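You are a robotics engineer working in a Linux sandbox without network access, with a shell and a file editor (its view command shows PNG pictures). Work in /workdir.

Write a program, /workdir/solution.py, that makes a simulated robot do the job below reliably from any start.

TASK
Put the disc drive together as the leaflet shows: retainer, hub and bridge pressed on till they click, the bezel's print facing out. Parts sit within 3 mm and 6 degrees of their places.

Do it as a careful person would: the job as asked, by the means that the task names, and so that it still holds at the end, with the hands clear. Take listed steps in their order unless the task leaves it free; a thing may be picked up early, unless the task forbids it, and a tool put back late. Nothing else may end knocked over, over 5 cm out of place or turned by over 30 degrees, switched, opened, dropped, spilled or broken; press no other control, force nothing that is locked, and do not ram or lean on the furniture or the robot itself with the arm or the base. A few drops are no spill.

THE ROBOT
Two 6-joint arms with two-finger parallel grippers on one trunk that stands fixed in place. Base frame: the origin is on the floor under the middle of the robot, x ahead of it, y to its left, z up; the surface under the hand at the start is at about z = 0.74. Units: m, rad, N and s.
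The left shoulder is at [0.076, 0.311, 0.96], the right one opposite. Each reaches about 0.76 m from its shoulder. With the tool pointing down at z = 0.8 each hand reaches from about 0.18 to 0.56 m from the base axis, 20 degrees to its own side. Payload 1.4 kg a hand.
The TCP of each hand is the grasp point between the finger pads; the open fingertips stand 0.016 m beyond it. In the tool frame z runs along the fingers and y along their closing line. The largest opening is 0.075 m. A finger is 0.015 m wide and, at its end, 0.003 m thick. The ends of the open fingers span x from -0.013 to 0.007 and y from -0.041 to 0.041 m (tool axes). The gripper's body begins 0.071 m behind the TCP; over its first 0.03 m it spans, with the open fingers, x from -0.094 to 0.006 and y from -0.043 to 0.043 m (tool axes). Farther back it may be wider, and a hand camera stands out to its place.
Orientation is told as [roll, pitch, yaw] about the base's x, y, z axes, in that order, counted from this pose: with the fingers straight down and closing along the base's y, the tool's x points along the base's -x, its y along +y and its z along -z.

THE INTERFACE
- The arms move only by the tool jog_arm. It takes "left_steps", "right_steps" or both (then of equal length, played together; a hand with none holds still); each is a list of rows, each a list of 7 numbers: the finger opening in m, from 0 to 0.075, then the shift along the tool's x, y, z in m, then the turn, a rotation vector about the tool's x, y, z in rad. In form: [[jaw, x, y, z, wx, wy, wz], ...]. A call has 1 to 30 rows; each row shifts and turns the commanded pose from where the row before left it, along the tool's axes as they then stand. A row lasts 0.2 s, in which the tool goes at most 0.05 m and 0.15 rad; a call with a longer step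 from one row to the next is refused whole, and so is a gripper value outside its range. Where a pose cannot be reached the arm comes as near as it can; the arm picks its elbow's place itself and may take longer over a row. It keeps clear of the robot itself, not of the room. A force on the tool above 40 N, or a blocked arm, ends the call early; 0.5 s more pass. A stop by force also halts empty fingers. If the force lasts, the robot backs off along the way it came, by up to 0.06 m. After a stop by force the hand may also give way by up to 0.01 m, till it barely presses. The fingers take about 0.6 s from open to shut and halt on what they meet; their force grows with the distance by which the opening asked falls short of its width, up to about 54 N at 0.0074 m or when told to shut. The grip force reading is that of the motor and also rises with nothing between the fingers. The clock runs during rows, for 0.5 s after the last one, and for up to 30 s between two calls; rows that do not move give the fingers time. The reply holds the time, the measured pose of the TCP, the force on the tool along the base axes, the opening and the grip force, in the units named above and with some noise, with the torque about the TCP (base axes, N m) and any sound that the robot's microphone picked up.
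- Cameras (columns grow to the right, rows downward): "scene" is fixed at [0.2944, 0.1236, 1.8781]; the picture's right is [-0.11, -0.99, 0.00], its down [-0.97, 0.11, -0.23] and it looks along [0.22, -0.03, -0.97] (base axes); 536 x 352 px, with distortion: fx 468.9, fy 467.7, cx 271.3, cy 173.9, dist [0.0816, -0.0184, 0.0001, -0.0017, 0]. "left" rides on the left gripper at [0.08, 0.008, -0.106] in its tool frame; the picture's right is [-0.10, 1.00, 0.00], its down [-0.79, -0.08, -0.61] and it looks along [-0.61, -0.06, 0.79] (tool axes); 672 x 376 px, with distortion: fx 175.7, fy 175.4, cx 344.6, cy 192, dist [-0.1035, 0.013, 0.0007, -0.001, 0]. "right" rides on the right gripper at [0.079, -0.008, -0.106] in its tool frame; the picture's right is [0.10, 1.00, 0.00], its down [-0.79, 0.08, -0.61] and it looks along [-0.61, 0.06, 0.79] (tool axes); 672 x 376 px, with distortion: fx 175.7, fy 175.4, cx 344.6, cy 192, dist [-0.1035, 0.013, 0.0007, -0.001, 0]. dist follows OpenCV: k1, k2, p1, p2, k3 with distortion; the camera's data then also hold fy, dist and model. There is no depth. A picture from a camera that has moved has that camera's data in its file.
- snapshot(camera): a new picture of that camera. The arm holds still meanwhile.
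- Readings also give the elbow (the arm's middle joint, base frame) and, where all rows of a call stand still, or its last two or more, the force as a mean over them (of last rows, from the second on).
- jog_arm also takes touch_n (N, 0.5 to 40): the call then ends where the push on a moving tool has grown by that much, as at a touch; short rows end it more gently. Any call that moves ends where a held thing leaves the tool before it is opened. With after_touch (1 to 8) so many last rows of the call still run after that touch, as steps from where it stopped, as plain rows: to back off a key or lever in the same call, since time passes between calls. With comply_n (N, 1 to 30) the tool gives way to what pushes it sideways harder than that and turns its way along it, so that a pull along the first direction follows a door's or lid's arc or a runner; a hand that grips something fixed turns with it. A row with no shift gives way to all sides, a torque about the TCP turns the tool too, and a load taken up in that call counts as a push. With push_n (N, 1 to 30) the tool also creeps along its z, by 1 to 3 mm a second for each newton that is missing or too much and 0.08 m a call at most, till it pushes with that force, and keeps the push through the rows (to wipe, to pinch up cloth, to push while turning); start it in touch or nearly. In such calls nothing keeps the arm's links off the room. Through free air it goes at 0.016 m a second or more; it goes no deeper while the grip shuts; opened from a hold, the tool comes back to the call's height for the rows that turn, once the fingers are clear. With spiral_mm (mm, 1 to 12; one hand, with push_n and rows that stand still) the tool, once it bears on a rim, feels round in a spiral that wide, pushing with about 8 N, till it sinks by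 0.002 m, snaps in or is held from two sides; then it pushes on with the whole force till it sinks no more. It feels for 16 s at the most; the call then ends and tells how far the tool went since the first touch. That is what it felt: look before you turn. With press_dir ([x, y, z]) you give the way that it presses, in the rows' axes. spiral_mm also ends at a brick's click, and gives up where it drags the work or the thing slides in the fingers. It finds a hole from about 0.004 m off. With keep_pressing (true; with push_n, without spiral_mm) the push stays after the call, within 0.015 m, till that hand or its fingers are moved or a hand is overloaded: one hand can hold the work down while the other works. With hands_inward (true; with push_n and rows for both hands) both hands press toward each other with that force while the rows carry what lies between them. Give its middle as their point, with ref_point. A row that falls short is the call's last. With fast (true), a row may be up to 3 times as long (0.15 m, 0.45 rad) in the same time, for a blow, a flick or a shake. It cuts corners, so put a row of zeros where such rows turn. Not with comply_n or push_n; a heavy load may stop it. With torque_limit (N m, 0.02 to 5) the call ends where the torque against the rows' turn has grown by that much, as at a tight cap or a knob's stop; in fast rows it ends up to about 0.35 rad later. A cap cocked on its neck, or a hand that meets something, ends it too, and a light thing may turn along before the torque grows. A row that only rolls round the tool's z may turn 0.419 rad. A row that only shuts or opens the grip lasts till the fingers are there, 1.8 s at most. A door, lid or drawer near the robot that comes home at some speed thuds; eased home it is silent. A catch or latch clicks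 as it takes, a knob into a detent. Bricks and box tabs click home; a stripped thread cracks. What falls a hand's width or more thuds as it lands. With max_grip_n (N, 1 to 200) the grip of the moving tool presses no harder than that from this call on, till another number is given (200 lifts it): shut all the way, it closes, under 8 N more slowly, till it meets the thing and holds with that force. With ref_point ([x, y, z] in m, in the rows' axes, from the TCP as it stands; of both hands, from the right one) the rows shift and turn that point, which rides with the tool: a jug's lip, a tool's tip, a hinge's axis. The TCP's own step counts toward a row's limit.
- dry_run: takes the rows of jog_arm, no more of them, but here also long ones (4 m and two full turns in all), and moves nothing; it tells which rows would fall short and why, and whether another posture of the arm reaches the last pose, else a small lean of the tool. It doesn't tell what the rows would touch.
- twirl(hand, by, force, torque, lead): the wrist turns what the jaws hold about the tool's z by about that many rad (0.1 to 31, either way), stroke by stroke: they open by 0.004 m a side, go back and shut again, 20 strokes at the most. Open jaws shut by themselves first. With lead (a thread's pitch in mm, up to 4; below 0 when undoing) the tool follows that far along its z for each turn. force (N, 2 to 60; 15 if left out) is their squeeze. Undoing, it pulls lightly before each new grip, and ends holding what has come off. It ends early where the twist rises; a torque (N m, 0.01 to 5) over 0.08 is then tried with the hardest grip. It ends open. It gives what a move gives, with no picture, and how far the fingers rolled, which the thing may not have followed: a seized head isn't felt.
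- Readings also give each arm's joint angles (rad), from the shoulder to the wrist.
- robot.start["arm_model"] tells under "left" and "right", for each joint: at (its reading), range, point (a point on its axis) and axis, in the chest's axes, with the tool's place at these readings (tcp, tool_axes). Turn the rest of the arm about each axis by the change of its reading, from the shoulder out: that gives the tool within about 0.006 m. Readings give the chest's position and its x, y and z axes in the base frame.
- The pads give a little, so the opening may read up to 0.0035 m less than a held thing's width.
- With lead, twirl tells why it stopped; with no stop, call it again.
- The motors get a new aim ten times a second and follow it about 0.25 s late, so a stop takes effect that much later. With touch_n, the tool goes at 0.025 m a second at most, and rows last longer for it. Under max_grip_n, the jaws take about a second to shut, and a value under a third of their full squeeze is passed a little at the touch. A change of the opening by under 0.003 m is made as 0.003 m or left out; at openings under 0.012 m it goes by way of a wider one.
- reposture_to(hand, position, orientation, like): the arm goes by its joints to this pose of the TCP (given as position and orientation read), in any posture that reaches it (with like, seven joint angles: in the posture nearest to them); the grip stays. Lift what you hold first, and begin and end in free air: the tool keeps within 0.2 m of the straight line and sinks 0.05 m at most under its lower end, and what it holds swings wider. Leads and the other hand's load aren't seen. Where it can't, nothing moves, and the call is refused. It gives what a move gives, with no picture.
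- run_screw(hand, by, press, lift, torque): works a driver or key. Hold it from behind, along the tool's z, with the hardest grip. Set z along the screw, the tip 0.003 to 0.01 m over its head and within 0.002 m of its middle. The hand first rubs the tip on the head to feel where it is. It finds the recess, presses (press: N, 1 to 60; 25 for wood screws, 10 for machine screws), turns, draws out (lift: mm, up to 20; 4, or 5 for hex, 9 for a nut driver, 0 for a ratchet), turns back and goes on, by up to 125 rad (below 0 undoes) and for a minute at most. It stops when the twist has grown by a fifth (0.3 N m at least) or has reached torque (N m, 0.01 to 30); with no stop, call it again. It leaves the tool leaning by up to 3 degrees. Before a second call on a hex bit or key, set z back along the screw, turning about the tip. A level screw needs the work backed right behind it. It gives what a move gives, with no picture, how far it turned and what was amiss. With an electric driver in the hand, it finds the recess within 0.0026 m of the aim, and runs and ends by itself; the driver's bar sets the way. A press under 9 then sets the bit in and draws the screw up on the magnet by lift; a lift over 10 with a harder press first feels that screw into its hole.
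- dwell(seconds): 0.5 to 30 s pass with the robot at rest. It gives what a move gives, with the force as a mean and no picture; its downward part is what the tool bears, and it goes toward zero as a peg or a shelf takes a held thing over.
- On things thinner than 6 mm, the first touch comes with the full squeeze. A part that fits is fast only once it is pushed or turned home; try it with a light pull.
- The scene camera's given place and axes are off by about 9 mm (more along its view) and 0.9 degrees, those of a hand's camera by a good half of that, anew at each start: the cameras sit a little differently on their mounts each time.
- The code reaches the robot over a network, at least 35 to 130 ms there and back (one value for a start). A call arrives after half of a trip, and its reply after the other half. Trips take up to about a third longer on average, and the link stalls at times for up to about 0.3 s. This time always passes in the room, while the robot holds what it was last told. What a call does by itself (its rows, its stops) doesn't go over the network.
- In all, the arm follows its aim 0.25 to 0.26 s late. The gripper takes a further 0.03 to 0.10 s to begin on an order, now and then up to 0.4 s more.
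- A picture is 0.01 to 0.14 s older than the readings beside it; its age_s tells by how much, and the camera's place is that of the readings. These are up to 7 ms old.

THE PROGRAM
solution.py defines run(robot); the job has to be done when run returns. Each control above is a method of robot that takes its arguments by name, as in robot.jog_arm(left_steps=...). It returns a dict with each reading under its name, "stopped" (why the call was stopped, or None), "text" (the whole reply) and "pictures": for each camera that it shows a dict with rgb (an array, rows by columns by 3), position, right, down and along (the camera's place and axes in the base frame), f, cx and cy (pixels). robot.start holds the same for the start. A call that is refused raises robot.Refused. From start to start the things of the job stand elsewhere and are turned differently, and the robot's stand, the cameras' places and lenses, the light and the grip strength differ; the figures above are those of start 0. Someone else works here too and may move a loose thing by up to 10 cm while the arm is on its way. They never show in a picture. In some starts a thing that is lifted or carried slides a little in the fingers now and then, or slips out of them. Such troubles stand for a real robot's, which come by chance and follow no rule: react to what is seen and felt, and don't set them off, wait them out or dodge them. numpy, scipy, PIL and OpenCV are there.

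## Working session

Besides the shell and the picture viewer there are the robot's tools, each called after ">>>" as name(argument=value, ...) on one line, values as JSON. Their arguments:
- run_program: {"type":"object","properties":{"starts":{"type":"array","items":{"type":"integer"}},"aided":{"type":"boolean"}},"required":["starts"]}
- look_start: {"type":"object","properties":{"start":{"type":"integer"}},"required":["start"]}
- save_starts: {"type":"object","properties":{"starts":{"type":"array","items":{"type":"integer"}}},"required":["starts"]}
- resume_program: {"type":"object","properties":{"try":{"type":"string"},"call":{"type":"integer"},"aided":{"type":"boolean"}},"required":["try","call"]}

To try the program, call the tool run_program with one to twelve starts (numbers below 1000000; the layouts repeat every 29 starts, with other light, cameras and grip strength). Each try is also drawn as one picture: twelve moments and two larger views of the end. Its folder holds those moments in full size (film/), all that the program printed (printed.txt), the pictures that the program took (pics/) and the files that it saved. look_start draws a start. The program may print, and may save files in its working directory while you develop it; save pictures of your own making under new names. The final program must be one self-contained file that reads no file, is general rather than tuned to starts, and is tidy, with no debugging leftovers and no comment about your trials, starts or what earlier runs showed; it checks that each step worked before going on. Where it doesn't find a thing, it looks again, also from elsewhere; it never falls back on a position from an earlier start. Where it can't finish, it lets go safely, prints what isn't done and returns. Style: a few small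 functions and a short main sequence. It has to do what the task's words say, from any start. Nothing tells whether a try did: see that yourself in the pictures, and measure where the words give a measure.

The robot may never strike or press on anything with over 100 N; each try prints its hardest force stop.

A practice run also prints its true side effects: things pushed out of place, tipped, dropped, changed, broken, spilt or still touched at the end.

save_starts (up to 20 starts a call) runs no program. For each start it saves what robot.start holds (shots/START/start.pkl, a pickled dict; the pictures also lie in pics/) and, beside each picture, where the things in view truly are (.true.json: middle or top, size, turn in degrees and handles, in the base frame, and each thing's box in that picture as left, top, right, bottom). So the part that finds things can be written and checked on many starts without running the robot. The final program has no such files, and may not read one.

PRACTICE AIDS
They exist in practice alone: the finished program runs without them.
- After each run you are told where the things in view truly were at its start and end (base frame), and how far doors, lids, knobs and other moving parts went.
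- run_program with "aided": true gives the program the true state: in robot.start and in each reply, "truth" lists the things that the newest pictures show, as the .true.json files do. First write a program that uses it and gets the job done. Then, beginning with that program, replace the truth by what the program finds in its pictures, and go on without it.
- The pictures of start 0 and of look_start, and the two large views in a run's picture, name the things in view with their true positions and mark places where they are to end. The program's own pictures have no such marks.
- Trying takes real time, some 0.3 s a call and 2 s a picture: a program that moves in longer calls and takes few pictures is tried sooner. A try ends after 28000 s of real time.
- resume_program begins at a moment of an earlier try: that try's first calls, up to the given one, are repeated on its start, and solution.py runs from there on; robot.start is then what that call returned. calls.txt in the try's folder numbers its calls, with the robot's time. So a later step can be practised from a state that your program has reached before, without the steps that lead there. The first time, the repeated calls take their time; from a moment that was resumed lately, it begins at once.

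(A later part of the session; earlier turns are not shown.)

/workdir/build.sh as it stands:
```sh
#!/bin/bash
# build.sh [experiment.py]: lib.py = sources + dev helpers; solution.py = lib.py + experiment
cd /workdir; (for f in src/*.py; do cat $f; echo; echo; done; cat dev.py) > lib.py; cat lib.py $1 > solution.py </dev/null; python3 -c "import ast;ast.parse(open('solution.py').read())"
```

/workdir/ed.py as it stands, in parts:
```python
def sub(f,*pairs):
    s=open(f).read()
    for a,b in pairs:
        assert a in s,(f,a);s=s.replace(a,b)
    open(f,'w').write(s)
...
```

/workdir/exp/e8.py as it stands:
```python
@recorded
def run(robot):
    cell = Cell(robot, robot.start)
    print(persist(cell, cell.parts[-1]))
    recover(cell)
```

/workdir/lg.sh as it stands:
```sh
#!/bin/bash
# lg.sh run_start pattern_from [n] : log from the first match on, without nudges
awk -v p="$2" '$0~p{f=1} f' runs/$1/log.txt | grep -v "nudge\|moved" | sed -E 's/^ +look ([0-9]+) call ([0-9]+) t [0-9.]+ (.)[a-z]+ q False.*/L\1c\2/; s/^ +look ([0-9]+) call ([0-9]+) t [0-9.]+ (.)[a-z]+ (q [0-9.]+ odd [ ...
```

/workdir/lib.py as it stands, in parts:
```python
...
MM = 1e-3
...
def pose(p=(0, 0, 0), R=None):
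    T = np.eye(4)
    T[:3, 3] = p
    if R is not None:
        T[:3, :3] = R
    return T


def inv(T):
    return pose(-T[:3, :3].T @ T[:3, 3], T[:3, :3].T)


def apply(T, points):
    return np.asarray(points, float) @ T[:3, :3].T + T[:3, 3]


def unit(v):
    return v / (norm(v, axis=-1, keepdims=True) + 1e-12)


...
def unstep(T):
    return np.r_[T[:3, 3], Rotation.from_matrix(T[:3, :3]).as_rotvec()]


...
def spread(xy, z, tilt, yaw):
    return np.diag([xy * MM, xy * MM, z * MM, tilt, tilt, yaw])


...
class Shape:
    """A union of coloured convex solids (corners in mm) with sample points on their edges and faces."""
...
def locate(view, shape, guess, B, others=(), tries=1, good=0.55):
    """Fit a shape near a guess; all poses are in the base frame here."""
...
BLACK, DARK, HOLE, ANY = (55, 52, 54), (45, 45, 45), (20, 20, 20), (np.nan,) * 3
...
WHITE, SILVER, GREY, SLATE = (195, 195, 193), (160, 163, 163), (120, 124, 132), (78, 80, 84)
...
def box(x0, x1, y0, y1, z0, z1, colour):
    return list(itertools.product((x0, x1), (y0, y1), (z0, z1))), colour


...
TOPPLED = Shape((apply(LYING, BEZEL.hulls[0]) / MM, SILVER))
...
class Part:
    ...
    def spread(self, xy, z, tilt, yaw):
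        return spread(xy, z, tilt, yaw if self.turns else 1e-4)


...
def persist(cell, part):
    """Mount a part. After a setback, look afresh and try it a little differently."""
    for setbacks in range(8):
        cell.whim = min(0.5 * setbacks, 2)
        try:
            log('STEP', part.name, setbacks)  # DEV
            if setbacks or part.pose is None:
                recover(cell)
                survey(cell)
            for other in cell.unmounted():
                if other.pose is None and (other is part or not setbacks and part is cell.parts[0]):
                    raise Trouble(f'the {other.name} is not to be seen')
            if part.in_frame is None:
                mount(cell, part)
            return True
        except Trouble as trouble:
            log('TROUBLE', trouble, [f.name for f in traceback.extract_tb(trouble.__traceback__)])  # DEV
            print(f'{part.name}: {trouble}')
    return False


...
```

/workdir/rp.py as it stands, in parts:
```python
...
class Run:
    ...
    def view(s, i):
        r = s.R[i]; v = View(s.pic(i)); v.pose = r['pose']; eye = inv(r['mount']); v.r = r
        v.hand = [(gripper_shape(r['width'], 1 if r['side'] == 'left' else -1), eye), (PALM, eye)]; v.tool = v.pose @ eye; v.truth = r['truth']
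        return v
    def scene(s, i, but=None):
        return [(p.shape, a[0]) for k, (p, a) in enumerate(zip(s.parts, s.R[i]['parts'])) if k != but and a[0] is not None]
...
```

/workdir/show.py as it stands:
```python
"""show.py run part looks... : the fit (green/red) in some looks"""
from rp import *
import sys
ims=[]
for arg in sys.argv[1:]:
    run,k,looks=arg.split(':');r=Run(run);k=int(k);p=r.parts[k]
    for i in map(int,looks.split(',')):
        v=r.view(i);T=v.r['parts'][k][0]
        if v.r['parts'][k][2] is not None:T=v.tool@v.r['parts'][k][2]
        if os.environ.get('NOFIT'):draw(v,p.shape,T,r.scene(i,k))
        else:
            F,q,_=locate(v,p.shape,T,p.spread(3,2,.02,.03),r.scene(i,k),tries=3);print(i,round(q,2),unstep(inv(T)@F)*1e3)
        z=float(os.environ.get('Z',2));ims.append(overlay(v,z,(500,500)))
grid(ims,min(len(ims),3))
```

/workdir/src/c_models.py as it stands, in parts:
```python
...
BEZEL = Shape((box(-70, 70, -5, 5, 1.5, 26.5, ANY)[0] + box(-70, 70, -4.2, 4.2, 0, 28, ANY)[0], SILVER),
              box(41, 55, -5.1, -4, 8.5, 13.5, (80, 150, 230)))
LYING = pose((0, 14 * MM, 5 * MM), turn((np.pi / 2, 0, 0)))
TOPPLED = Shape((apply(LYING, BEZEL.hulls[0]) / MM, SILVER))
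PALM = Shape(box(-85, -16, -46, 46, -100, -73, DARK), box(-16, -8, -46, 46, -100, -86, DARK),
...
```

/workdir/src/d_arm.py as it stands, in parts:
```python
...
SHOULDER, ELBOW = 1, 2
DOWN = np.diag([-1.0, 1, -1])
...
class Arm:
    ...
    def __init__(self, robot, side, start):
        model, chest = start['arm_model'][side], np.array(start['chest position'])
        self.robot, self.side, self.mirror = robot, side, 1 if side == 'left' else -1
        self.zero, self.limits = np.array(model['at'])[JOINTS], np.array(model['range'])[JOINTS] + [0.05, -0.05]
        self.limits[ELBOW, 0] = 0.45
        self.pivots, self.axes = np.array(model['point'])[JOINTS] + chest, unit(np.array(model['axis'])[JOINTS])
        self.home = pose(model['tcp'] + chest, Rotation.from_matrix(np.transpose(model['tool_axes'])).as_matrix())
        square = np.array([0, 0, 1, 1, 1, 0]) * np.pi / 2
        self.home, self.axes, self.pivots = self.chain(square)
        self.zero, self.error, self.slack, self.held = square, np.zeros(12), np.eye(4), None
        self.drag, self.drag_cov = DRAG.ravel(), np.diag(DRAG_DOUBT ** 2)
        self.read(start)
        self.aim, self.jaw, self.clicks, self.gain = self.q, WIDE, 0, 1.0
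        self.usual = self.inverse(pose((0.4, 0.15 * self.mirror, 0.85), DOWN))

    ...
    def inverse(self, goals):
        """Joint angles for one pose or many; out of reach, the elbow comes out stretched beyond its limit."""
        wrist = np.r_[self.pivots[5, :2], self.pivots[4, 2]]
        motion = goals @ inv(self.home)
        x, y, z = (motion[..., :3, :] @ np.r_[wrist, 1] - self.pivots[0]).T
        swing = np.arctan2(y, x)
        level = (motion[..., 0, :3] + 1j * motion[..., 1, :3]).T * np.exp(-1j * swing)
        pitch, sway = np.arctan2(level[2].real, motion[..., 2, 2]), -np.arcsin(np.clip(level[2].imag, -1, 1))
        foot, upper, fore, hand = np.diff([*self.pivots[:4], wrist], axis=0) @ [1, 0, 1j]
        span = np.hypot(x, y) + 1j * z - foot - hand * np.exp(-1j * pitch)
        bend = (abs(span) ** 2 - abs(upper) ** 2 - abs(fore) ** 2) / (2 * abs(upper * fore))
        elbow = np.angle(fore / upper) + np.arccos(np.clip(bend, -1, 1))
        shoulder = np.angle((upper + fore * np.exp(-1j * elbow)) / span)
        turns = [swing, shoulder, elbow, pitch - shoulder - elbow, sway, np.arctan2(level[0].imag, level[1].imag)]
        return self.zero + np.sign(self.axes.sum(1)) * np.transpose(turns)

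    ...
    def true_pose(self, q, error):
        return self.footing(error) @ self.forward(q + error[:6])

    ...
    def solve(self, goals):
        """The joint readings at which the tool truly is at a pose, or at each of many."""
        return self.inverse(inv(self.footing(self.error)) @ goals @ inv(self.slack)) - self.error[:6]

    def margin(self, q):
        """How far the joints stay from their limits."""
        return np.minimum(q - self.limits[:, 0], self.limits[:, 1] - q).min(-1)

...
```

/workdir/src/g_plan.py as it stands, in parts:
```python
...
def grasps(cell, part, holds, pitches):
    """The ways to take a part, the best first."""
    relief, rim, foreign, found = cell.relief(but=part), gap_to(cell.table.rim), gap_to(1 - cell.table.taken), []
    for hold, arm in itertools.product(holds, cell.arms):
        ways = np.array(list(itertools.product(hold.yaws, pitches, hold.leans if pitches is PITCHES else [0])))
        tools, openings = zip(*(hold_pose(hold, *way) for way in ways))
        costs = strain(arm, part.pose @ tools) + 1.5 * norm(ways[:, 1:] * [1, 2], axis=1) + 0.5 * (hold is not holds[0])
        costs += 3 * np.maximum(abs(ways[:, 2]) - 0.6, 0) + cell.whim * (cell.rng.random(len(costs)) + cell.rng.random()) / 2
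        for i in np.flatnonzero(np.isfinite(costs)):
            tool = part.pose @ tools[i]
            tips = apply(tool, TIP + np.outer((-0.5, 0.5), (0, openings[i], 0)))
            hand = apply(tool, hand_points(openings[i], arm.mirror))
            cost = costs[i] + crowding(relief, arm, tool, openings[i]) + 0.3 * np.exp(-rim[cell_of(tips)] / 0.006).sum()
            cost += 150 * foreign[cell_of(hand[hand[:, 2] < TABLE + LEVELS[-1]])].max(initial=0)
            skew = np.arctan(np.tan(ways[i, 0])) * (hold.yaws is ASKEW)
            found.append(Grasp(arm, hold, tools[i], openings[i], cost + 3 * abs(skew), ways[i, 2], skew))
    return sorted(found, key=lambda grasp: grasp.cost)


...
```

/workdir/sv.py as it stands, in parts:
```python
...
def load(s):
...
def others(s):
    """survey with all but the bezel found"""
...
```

```bash
cd /workdir && ./lg.sh 031_start169 'PART bezel' 13 110; awk '/SHIFT bezel/{f=1} f' runs/031_start140/log.txt | grep -v "look" | sed -E 's/ +/ /g' | cut -c1-170 | sed '/STEP bezel 3/q' | tail -16; tail -22 runs/031_start140/calls.txt | cut -c1-120 | head -5
```

```text
PART bezel 1.263 right 0.0
L67c270 spot bezel 0.544 [ 42.8 -2.7 -22.0 1.8 0.3 -3.9] z 0.0 tilt 90
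L68c273 spot bezel 0.3 [ 12.7 -0.8 -14.3 3.1 2.1 1.0] z -1.071 tilt 90
 line_up 0 height 25.501 off [ -4.3 21.2 19.3 46.2 -24.5 2.7]
L69c276 spot bezel 0.199 [ 0.7 -0.1 -6.4 2.2 0.9 2.0] z -7.454 tilt 90
 line_up 1 height 6.986 off [ 0.9 -0.2 -0.1 -2.0 -4.9 -2.0]
L70c279 spot bezel 0.288 [ 1.0 -1.2 -4.2 2.0 -1.3 -5.9] z -10.794 tilt 90
 line_up 2 height -2.781 off [-0.5 2.0 0.2 8.4 4.4 -5.2]
L71c282 spot bezel 0.261 [ 0.1 0.5 -2.5 0.5 -0.4 4.5 ] z -12.731 tilt 90
 line_up 0 height 11.314 off [ 2.1 5.6 0.1 23.1 -8.2 6.8]
L72c285 spot bezel 0.278 [-0.9 -0.2 -1.3 0.8 2.0 -5.5] z -13.7 tilt 90
 line_up 1 height 11.3 off [ 1.8 3.7 0.0 13.3 -6. -10.6]
L73c288 spot bezel 0.256 [-0.2 -0.0 -1.7 0.9 0.5 -0.7] z -13.721 tilt 90
 moved 1 [ -17.1 163.12 -327.33 156.37 -34.12 -31.28] left [ -12.1 43.12 -109.33 7.37 -20.12 -0.28] [15.64 -2.38 11.63]
 spot bezel 0.371 [ -1.06 -1.35 1.37 -11.22 38.45 -40.46] z -0.083 tilt 90
 line_up 2 height 42.779 off [ 26.63 -3.23 47.57 -7.54 -117.94 -39.41]
 moved 1 [ 0. -18.48 0. 0. 0. 0. ] left [ -2. 16.52 -51. 42. -6. 2. ] [-0.03 -0.22 3.06]
 spot bezel 0.35 [ -3.51 4.22 3.44 3.75 13.55 -22.04] z -0.427 tilt 90
 line_up 3 height 65.581 off [ 28.8 -2.45 63.34 8.15 -126.18 -60.81]
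 moved 1 [ 0. -7.41 0. 0. 0. 0. ] left [ 0. 8.59 -10. 0. 0. 0. ] [ 0.58 0.08 -1.72]
 spot bezel 0.299 [-1.92 1.13 -0.8 -3.9 19.51 22.12] z 0.938 tilt 90
 line_up 4 height 77.69 off [ 32.75 -0.34 67.72 8.68 -138.67 -38.85]
 !! 278.5 stopped in row 7 (right hand): the arm was blocked (hand on something outside); the commanded pose is now the measured one ['stopped in row 7 (right hand): the 
TROUBLE stopped in row 7 (right hand): the arm was blocked (hand on something outside); the commanded pose is now the measured one ['persist', 'mount', 'shift', 'take', '
STEP bezel 2
 moved 6 [ 0. -244.33 265.18 -20.86 0. 0. ] left [ 0. -132.33 233.18 -170.86 2. 2. ] [12.08 1.6 16.96]
 moved 10 [ 0. -305.28 225.38 30.16 -3.61 0. ] left [ 0. -279.28 223.38 35.16 3.39 3. ] [-9.51 -1.95 89.21]
TROUBLE the arm would meet the robot ['persist', 'survey', 'go_over', 'park', 'travel', 'follow', 'play']
STEP bezel 3
221 269.4 s jog_arm
222 269.5 s snapshot
223 269.7 s dry_run
224 271.7 s jog_arm
225 271.7 s snapshot
```

View /workdir/runs/031_start140/film.png

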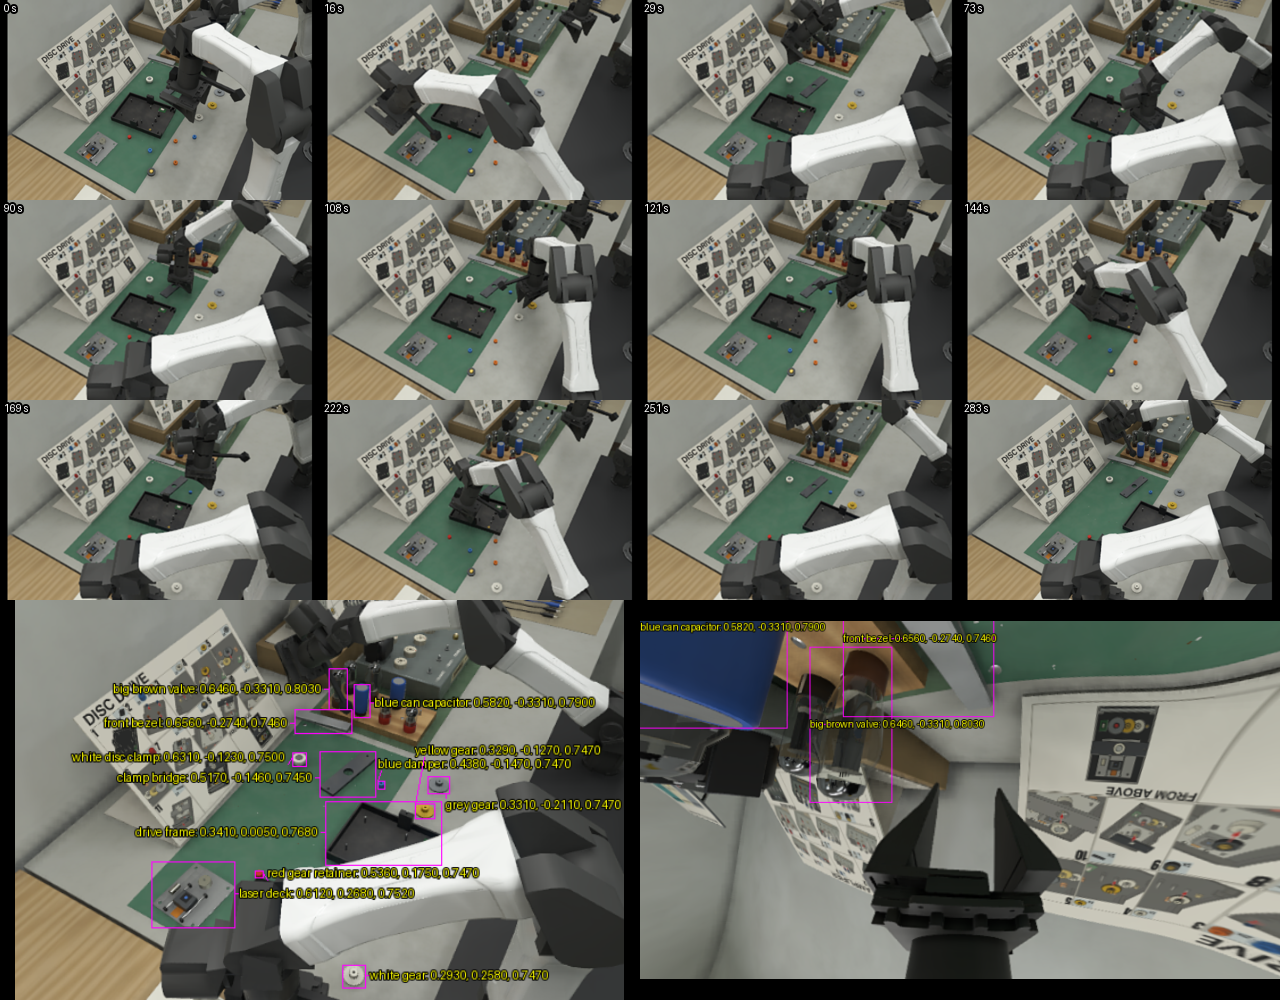

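```bash
cd /workdir && python3 - <<'E'
import pickle,numpy as np
np.set_printoptions(precision=2,suppress=True,linewidth=200)
P=pickle.load(open('runs/031_start140/plays.pkl','rb'))
print(type(P[0]), P[0].keys() if isinstance(P[0],dict) else len(P[0]))
for p in P[-11:]:print([x[-1] if np.ndim(x)==2 else x for x in (p.values() if isinstance(p,dict) else p)])
from sv import *
c,V,t=others(82);a=c.arms[1]
wrist = np.r_[a.pivots[5, :2], a.pivots[4, 2]]
foot, upper, fore, hand = np.diff([*a.pivots[:4], wrist], axis=0) @ [1, 0, 1j];print(np.angle(fore/upper),abs(upper),abs(fore),hand)
E
NOFIT=1 Z=2 python3 show.py 031_start169:13:67,68,71 031_start140:13:53,54,55; grep -n "SHIFT bezel" -A3 runs/031_start140/log.txt | grep look
```

```text
<class 'tuple'> 6
['right', array([0.14, 1.39, 0.6 , 0.43, 1.98, 0.37]), array([0.14, 1.39, 0.61, 0.42, 1.97, 0.37]), array([ 4.1,  1.4, -1. ]), 0.0502, 52]
['right', array([0.14, 1.45, 0.6 , 0.42, 1.98, 0.37]), array([0.14, 1.41, 0.61, 0.41, 1.98, 0.37]), array([-3.8,  0. ,  3.9]), 0.0502, 53]
['right', array([0.14, 1.45, 0.6 , 0.41, 1.98, 0.37]), array([0.14, 1.4 , 0.62, 0.4 , 1.98, 0.37]), array([-2.4,  0.6,  5.2]), 0.0502, 53]
['right', array([0.14, 1.39, 0.61, 0.41, 1.98, 0.37]), array([0.14, 1.4 , 0.61, 0.4 , 1.98, 0.37]), array([ 4.2, -0.2, -0.9]), 0.0502, 55]
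['right', array([0.12, 1.61, 0.41, 0.63, 1.95, 0.34]), array([0.14, 1.51, 0.4 , 0.55, 1.96, 0.34]), array([ 3.7,  3.7, 11.1]), 0.0501, 56]
['right', array([0.14, 1.51, 0.41, 0.57, 1.96, 0.34]), array([0.14, 1.48, 0.45, 0.51, 1.97, 0.34]), array([ 1.1,  0.9, -0.4]), 0.0502, 57]
['right', array([0.14, 1.49, 0.41, 0.53, 1.96, 0.34]), array([0.14, 1.46, 0.46, 0.51, 1.97, 0.34]), array([ 0.9,  1.8, -0.1]), 0.0502, 58]
['right', array([0.14, 1.83, 0.41, 0.86, 2.  , 0.36]), array([0.15, 1.47, 0.47, 0.53, 2.03, 0.36]), array([-17. ,  -3.2,   0.5]), 0.0502, 59]
['right', array([0.15, 1.48, 0.43, 0.55, 2.03, 0.36]), array([0.15, 1.53, 0.28, 0.63, 2.02, 0.36]), array([-3.6,  0.1,  2.4]), 0.0502, 59]
['right', array([0.15, 1.3 , 0.52, 0.62, 2.03, 0.36]), array([0.15, 1.42, 0.32, 0.78, 2.02, 0.36]), array([ 1.3,  1.2, -2. ]), 0.0502, 59]
['right', array([0.15, 1.13, 0.51, 0.83, 2.02, 0.36]), array([0.15, 1.4 , 0.32, 0.77, 2.02, 0.35]), array([ 6.3,  1.7, -1.7]), 0.0502, 59]
-1.3307719652771255 0.2640323644455325 0.25221367924000526 (9.229007751632157e-06-0.07401356079766974j)
```

View /workdir/v/b.png

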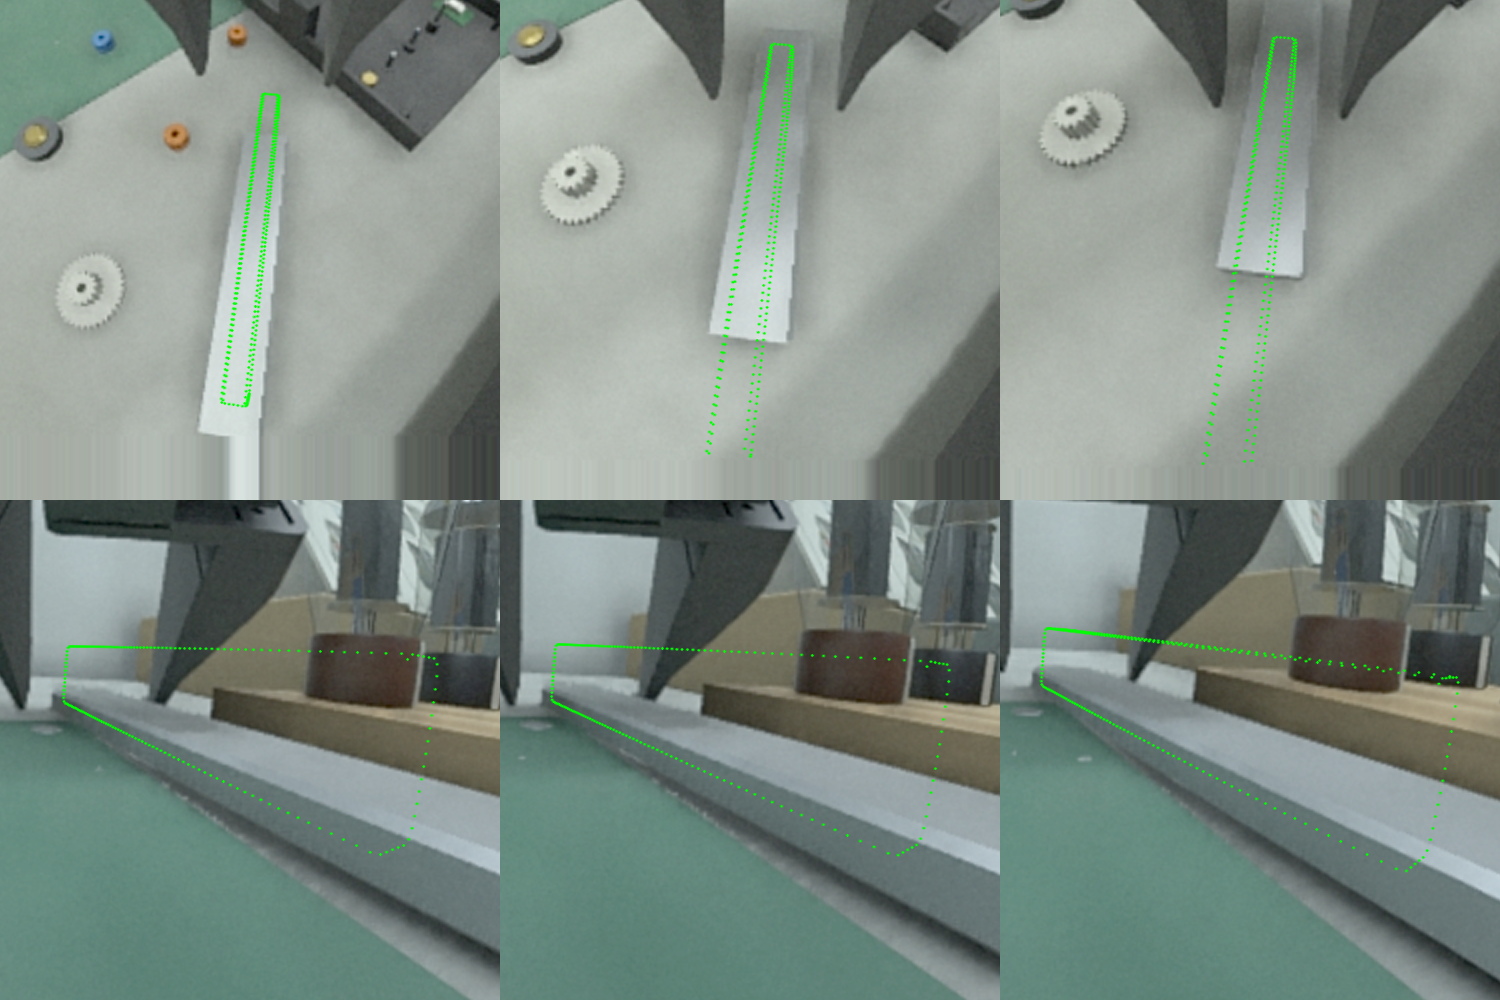

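```bash
cd /workdir && for s in 24 169; do ./lg.sh 031_start$s 'PART bezel' 900 100 | grep -A3 "PART bezel" | grep -v "line_up\|^--"; done; ./lg.sh 031_start169 'SHIFT bezel' 900 150 | grep -A2 "PUT"
```

```text
PART bezel 1.358 right 0.05
L69c272 spot bezel 0.617 [ 8.2 0.5 -15.1 3.0 7.2 3.0] z 0.0 tilt 90
L70c275 spot bezel 0.472 [ 12.3 0.4 -14.0 1.6 4.6 5.5] z -0.646 tilt 90
PART bezel 1.711 right 0.1
L100c377 spot bezel 0.579 [ 2.1 -2.7 -14.2 5.8 8.5 -5.9] z 0.0 tilt 90
L101c380 spot bezel 0.485 [ 13.4 1.7 -14.8 0.7 2.5 4.7 ] z -0.456 tilt 90
PART bezel 1.873 right 0.0
L130c479 spot bezel 0.556 [ 3.9 -1.8 -13.6 3.8 7.1 -5.4] z 0.0 tilt 90
L131c482 spot bezel 0.473 [ 12.0 1.9 -14.8 1.2 5.4 3.4] z -0.4 tilt 90
PART bezel 1.884 right 0.1
L160c581 spot bezel 0.595 [ 1.8 -1.7 -14.3 5.3 8.9 -4.3 ] z 0.0 tilt 90
L161c584 spot bezel 0.479 [ 10.3 2.1 -14.0 0.8 6.7 7.1 ] z -0.474 tilt 90
PART bezel 1.263 right 0.0
L67c270 spot bezel 0.544 [ 42.8 -2.7 -22.0 1.8 0.3 -3.9] z 0.0 tilt 90
L68c273 spot bezel 0.3 [ 12.7 -0.8 -14.3 3.1 2.1 1.0] z -1.071 tilt 90
PART bezel 1.5 right 0.0
L97c374 spot bezel 0.587 [ 1.9 -2.5 -15.2 5.6 9.3 1.7] z 0.0 tilt 90
L98c377 spot bezel 0.524 [ 14. 0.5 -15.5 2.2 2.7 4.6] z -0.386 tilt 90
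PART bezel 1.4 right 0.0
L128c479 spot bezel 0.623 [-0.4 -3.9 -1.9 -1.5 -0.1 -6.6] z 0.0 tilt 90
L129c482 spot bezel 0.602 [ 4.2 1.9 -15.0 3.1 11.1 6.7] z 0.001 tilt 90
PART bezel 1.973 right 0.1
L160c587 spot bezel 0.605 [ 0.6 -2.7 -14.1 6.0 8.2 -5.9] z 0.0 tilt 90
L161c590 spot bezel 0.519 [ 11.9 1.6 -14.9 2.2 2.3 5.0] z -0.441 tilt 90
 PUT 2.016 [0.2 0.1]
L66c257 hold 0.225 [-1.7 -0.3 1.1 42.9 -4.0 4.5] hole [0. 0.] err [ 7.3 12.2 5.9] true-seat [-189.5 9.7 142. ] tilt 89
 sink 9.119 short 2.7 [ 0. 12. 2. -7. 0. 0.]
```

```bash
cd /workdir && cat > t3.py <<'E'
from rp import *
import re
V={'now':TOPPLED,'13':Shape(box(-70,70,-13,13,0,10,SILVER)),'12.5':Shape(box(-70,70,-12.5,12.5,0,10,SILVER)),'tr':Shape((box(-70,70,-12.6,12.6,0,10,ANY)[0]+box(-70,70,-13.5,13.5,0,0,ANY)[0],SILVER))}
for run,looks in (('031_start169',(97,98,128,129)),('031_start24',(69,70,100,101)),('030_start169',(31,32,33,34,36,39)),('030_start53',(92,93,94,96)),('030_start140',(148,149,150))):
    r=Run(run);p=r.parts[13]
    for i in looks:
        v=r.view(i);T=v.r['parts'][13][0];out=[]
        if T is None:continue
        for k,S in V.items():
            ray=unit(np.array([.05,0,.01])-apply(inv(T),v.pose[:3,3]));B=p.spread(7.2,7.2,.008,.045);B[:3,:3]-=6*MM*np.outer(ray,ray)
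            F,q,_=locate(v,S,T,B,r.scene(i,13),tries=3);out.append(f'{k}: {q:.2f} {(unstep(inv(T)@F)[:3]*1e3).round().astype(int)}')
        print(run[-3:],i,' | '.join(out))
E
python3 t3.py
```

```text
169 97 now: 0.62 [ 0 -1 -4] | 13: 0.76 [ 0 -2 -5] | 12.5: 0.79 [ 0 -2 -3] | tr: 0.79 [ 0 -2 -4]
169 98 now: 0.56 [ -4   1 -13] | 13: 0.66 [-6  1 -6] | 12.5: 0.65 [-7  1 -2] | tr: 0.60 [-6  1 -4]
169 128 now: 0.62 [ 0 -4 -2] | 13: 0.72 [ 0 -3 -4] | 12.5: 0.76 [ 0 -2 -2] | tr: 0.70 [ 0 -3 -3]
169 129 now: 0.50 [ 1  4 -4] | 13: 0.57 [ 2  2 -6] | 12.5: 0.63 [ 1  3 -2] | tr: 0.65 [ 1  2 -3]
t24 69 now: 0.59 [ 6  2 -2] | 13: 0.73 [ 6  1 -4] | 12.5: 0.76 [ 6  1 -1] | tr: 0.78 [ 6  1 -3]
t24 70 now: 0.65 [ -5   0 -12] | 13: 0.64 [-7  1 -4] | 12.5: 0.63 [-7  1  0] | tr: 0.63 [-7  1 -2]
t24 100 now: 0.51 [  2  -3 -12] | 13: 0.70 [ 1 -2 -5] | 12.5: 0.70 [ 0 -2  0] | tr: 0.69 [ 1 -2 -3]
t24 101 now: 0.37 [-13   2 -13] | 13: 0.42 [-7  2 -5] | 12.5: 0.47 [-3  2 -1] | tr: 0.50 [-4  2 -2]
169 31 now: 0.50 [ 3 -3  4] | 13: 0.43 [ 4 -4  3] | 12.5: 0.43 [ 3 -4  5] | tr: 0.40 [ 4 -4  3]
169 32 now: 0.36 [-1  4  3] | 13: 0.39 [-1  1  1] | 12.5: 0.38 [-1  2  1] | tr: 0.33 [-2  7  4]
169 33 now: 0.34 [2 4 3] | 13: 0.33 [3 6 4] | 12.5: 0.30 [4 8 6] | tr: 0.28 [5 9 7]
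169 34 now: 0.34 [ 3  9 -8] | 13: 0.33 [ 2  7 -8] | 12.5: 0.33 [ 2  8 -7] | tr: 0.32 [ 2  9 -8]
169 36 now: 0.34 [3 6 2] | 13: 0.32 [4 8 3] | 12.5: 0.30 [ 5 10  4] | tr: 0.28 [ 8 11  4]
169 39 now: 0.50 [-1  5  3] | 13: 0.47 [0 2 2] | 12.5: 0.44 [-1  3  3] | tr: 0.47 [0 2 2]
```

```bash
cd /workdir && grep -h "SHIFT" runs/0{18,21,24}_*/log.txt | sed -E 's/.*SHIFT ([a-z]+) .*tilt ([0-9.]+).*elbow ([0-9.]+).*/\3 \1 \2/' | sort -n | head -8 | tr '\n' ';'; python3 - <<'E'
import ed
ed.sub('src/d_arm.py',("self.limits[ELBOW, 0] = 0.45","self.limits[ELBOW, 0] = 0.56"),
("out of reach, the elbow comes out stretched beyond its limit.","out of reach, the elbow comes out stretched just beyond its limit."),
("""        elbow = np.angle(fore / upper) + np.arccos(np.clip(bend, -1, 1))
""","""        stretched = self.limits[ELBOW, 0] - 0.03 - self.zero[ELBOW]
        elbow = np.maximum(np.angle(fore / upper) + np.arccos(np.clip(bend, -1, 1)), stretched + self.error[ELBOW])
"""))
ed.sub('src/g_plan.py',("cost += 150 *","cost += 400 *"))
ed.sub('src/c_models.py',("TOPPLED = Shape((apply(LYING, BEZEL.hulls[0]) / MM, SILVER))","TOPPLED = Shape(box(-70, 70, -12.5, 12.5, 0, 10, SILVER))  # the bezel lying flat, less its chamfers"))
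E
./build.sh exp/e8.py && python3 t.py | cut -c1-100; python3 - <<'E'
from sv import *
c,V,t=others(82);a=c.arms[1]
print(np.sign(a.axes.sum(1)),a.error[:6])
for x in (.55,.57,.58,.59,.62):
    T=pose((x,-.3,.76),DOWN);q=a.solve(T);print(q,a.margin(q),a.true_pose(q,a.error)[:3,3])
E
```

```text
0.693 retainer 0.9;0.739 grey 0.85;0.743 orange 0.85;0.744 retainer 0.85;0.744 retainer 0.85;0.75 grey 0.85;0.753 blue 0.7;0.754 bezel 0.701;right (50, 0, 0) [ 0.85 -0.45 16.8 ] 0.79 [ 5.14 39.63] 15.0 [1.23 1.2  1.13 1.24]
right (50, 0, 0) [ 0.9  -0.45 17.45] 0.91 [ 5.04 38.3 ] 16.0 []
right (50, 0, 0) [ 0.8  -0.45 20.96] 0.62 [ 5.08 41.33] 17.0 []
0.8285440594997557 [0.3  0.21] 0.7894836059035057
left 0.0 0.0 0.2636680665889736 [np.float64(1.0936332863796512), np.float64(1.1680156157128418), np.
right (50, 0, 0) [ 0.85 -0.45 18.5 ] 0.79 [ 5.14 39.63] 17.0 [1.21 1.2  1.12 1.25]
right (50, 0, 0) [ 0.9  -0.45 19.44] 0.91 [ 5.04 38.3 ] 19.0 []
right (50, 0, 0) [ 0.8  -0.45 21.39] 0.63 [ 5.08 41.33] 17.0 []
0.8134358784807422 [0.3  0.21] 0.7894836059035057
left 0.0 0.0 0.2637338944315768 [np.float64(1.102199306691319), np.float64(1.1709805245685003), np.f
[ 1.  1.  1.  1. -1. -1.] [-0.01  0.01 -0.01 -0.06 -0.04 -0.02]
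[0.01 1.35 0.53 1.32 1.6  0.02] -0.030000000000000138 [ 0.53 -0.3   0.76]
[0.01 1.36 0.53 1.32 1.6  0.02] -0.030000000000000138 [ 0.53 -0.3   0.76]
[0.01 1.36 0.53 1.32 1.6  0.02] -0.030000000000000138 [ 0.53 -0.3   0.76]
[0.01 1.36 0.53 1.32 1.6  0.02] -0.030000000000000138 [ 0.53 -0.3   0.76]
[0.01 1.36 0.53 1.31 1.6  0.02] -0.030000000000000138 [ 0.53 -0.3   0.75]
```

```bash
cd /workdir && ./build.sh && sed -i 's/for setbacks in range(8)/for setbacks in range(5)/' solution.py; rm -rf old/src9; cp -r src old/src9
```

```text
(no output)
```

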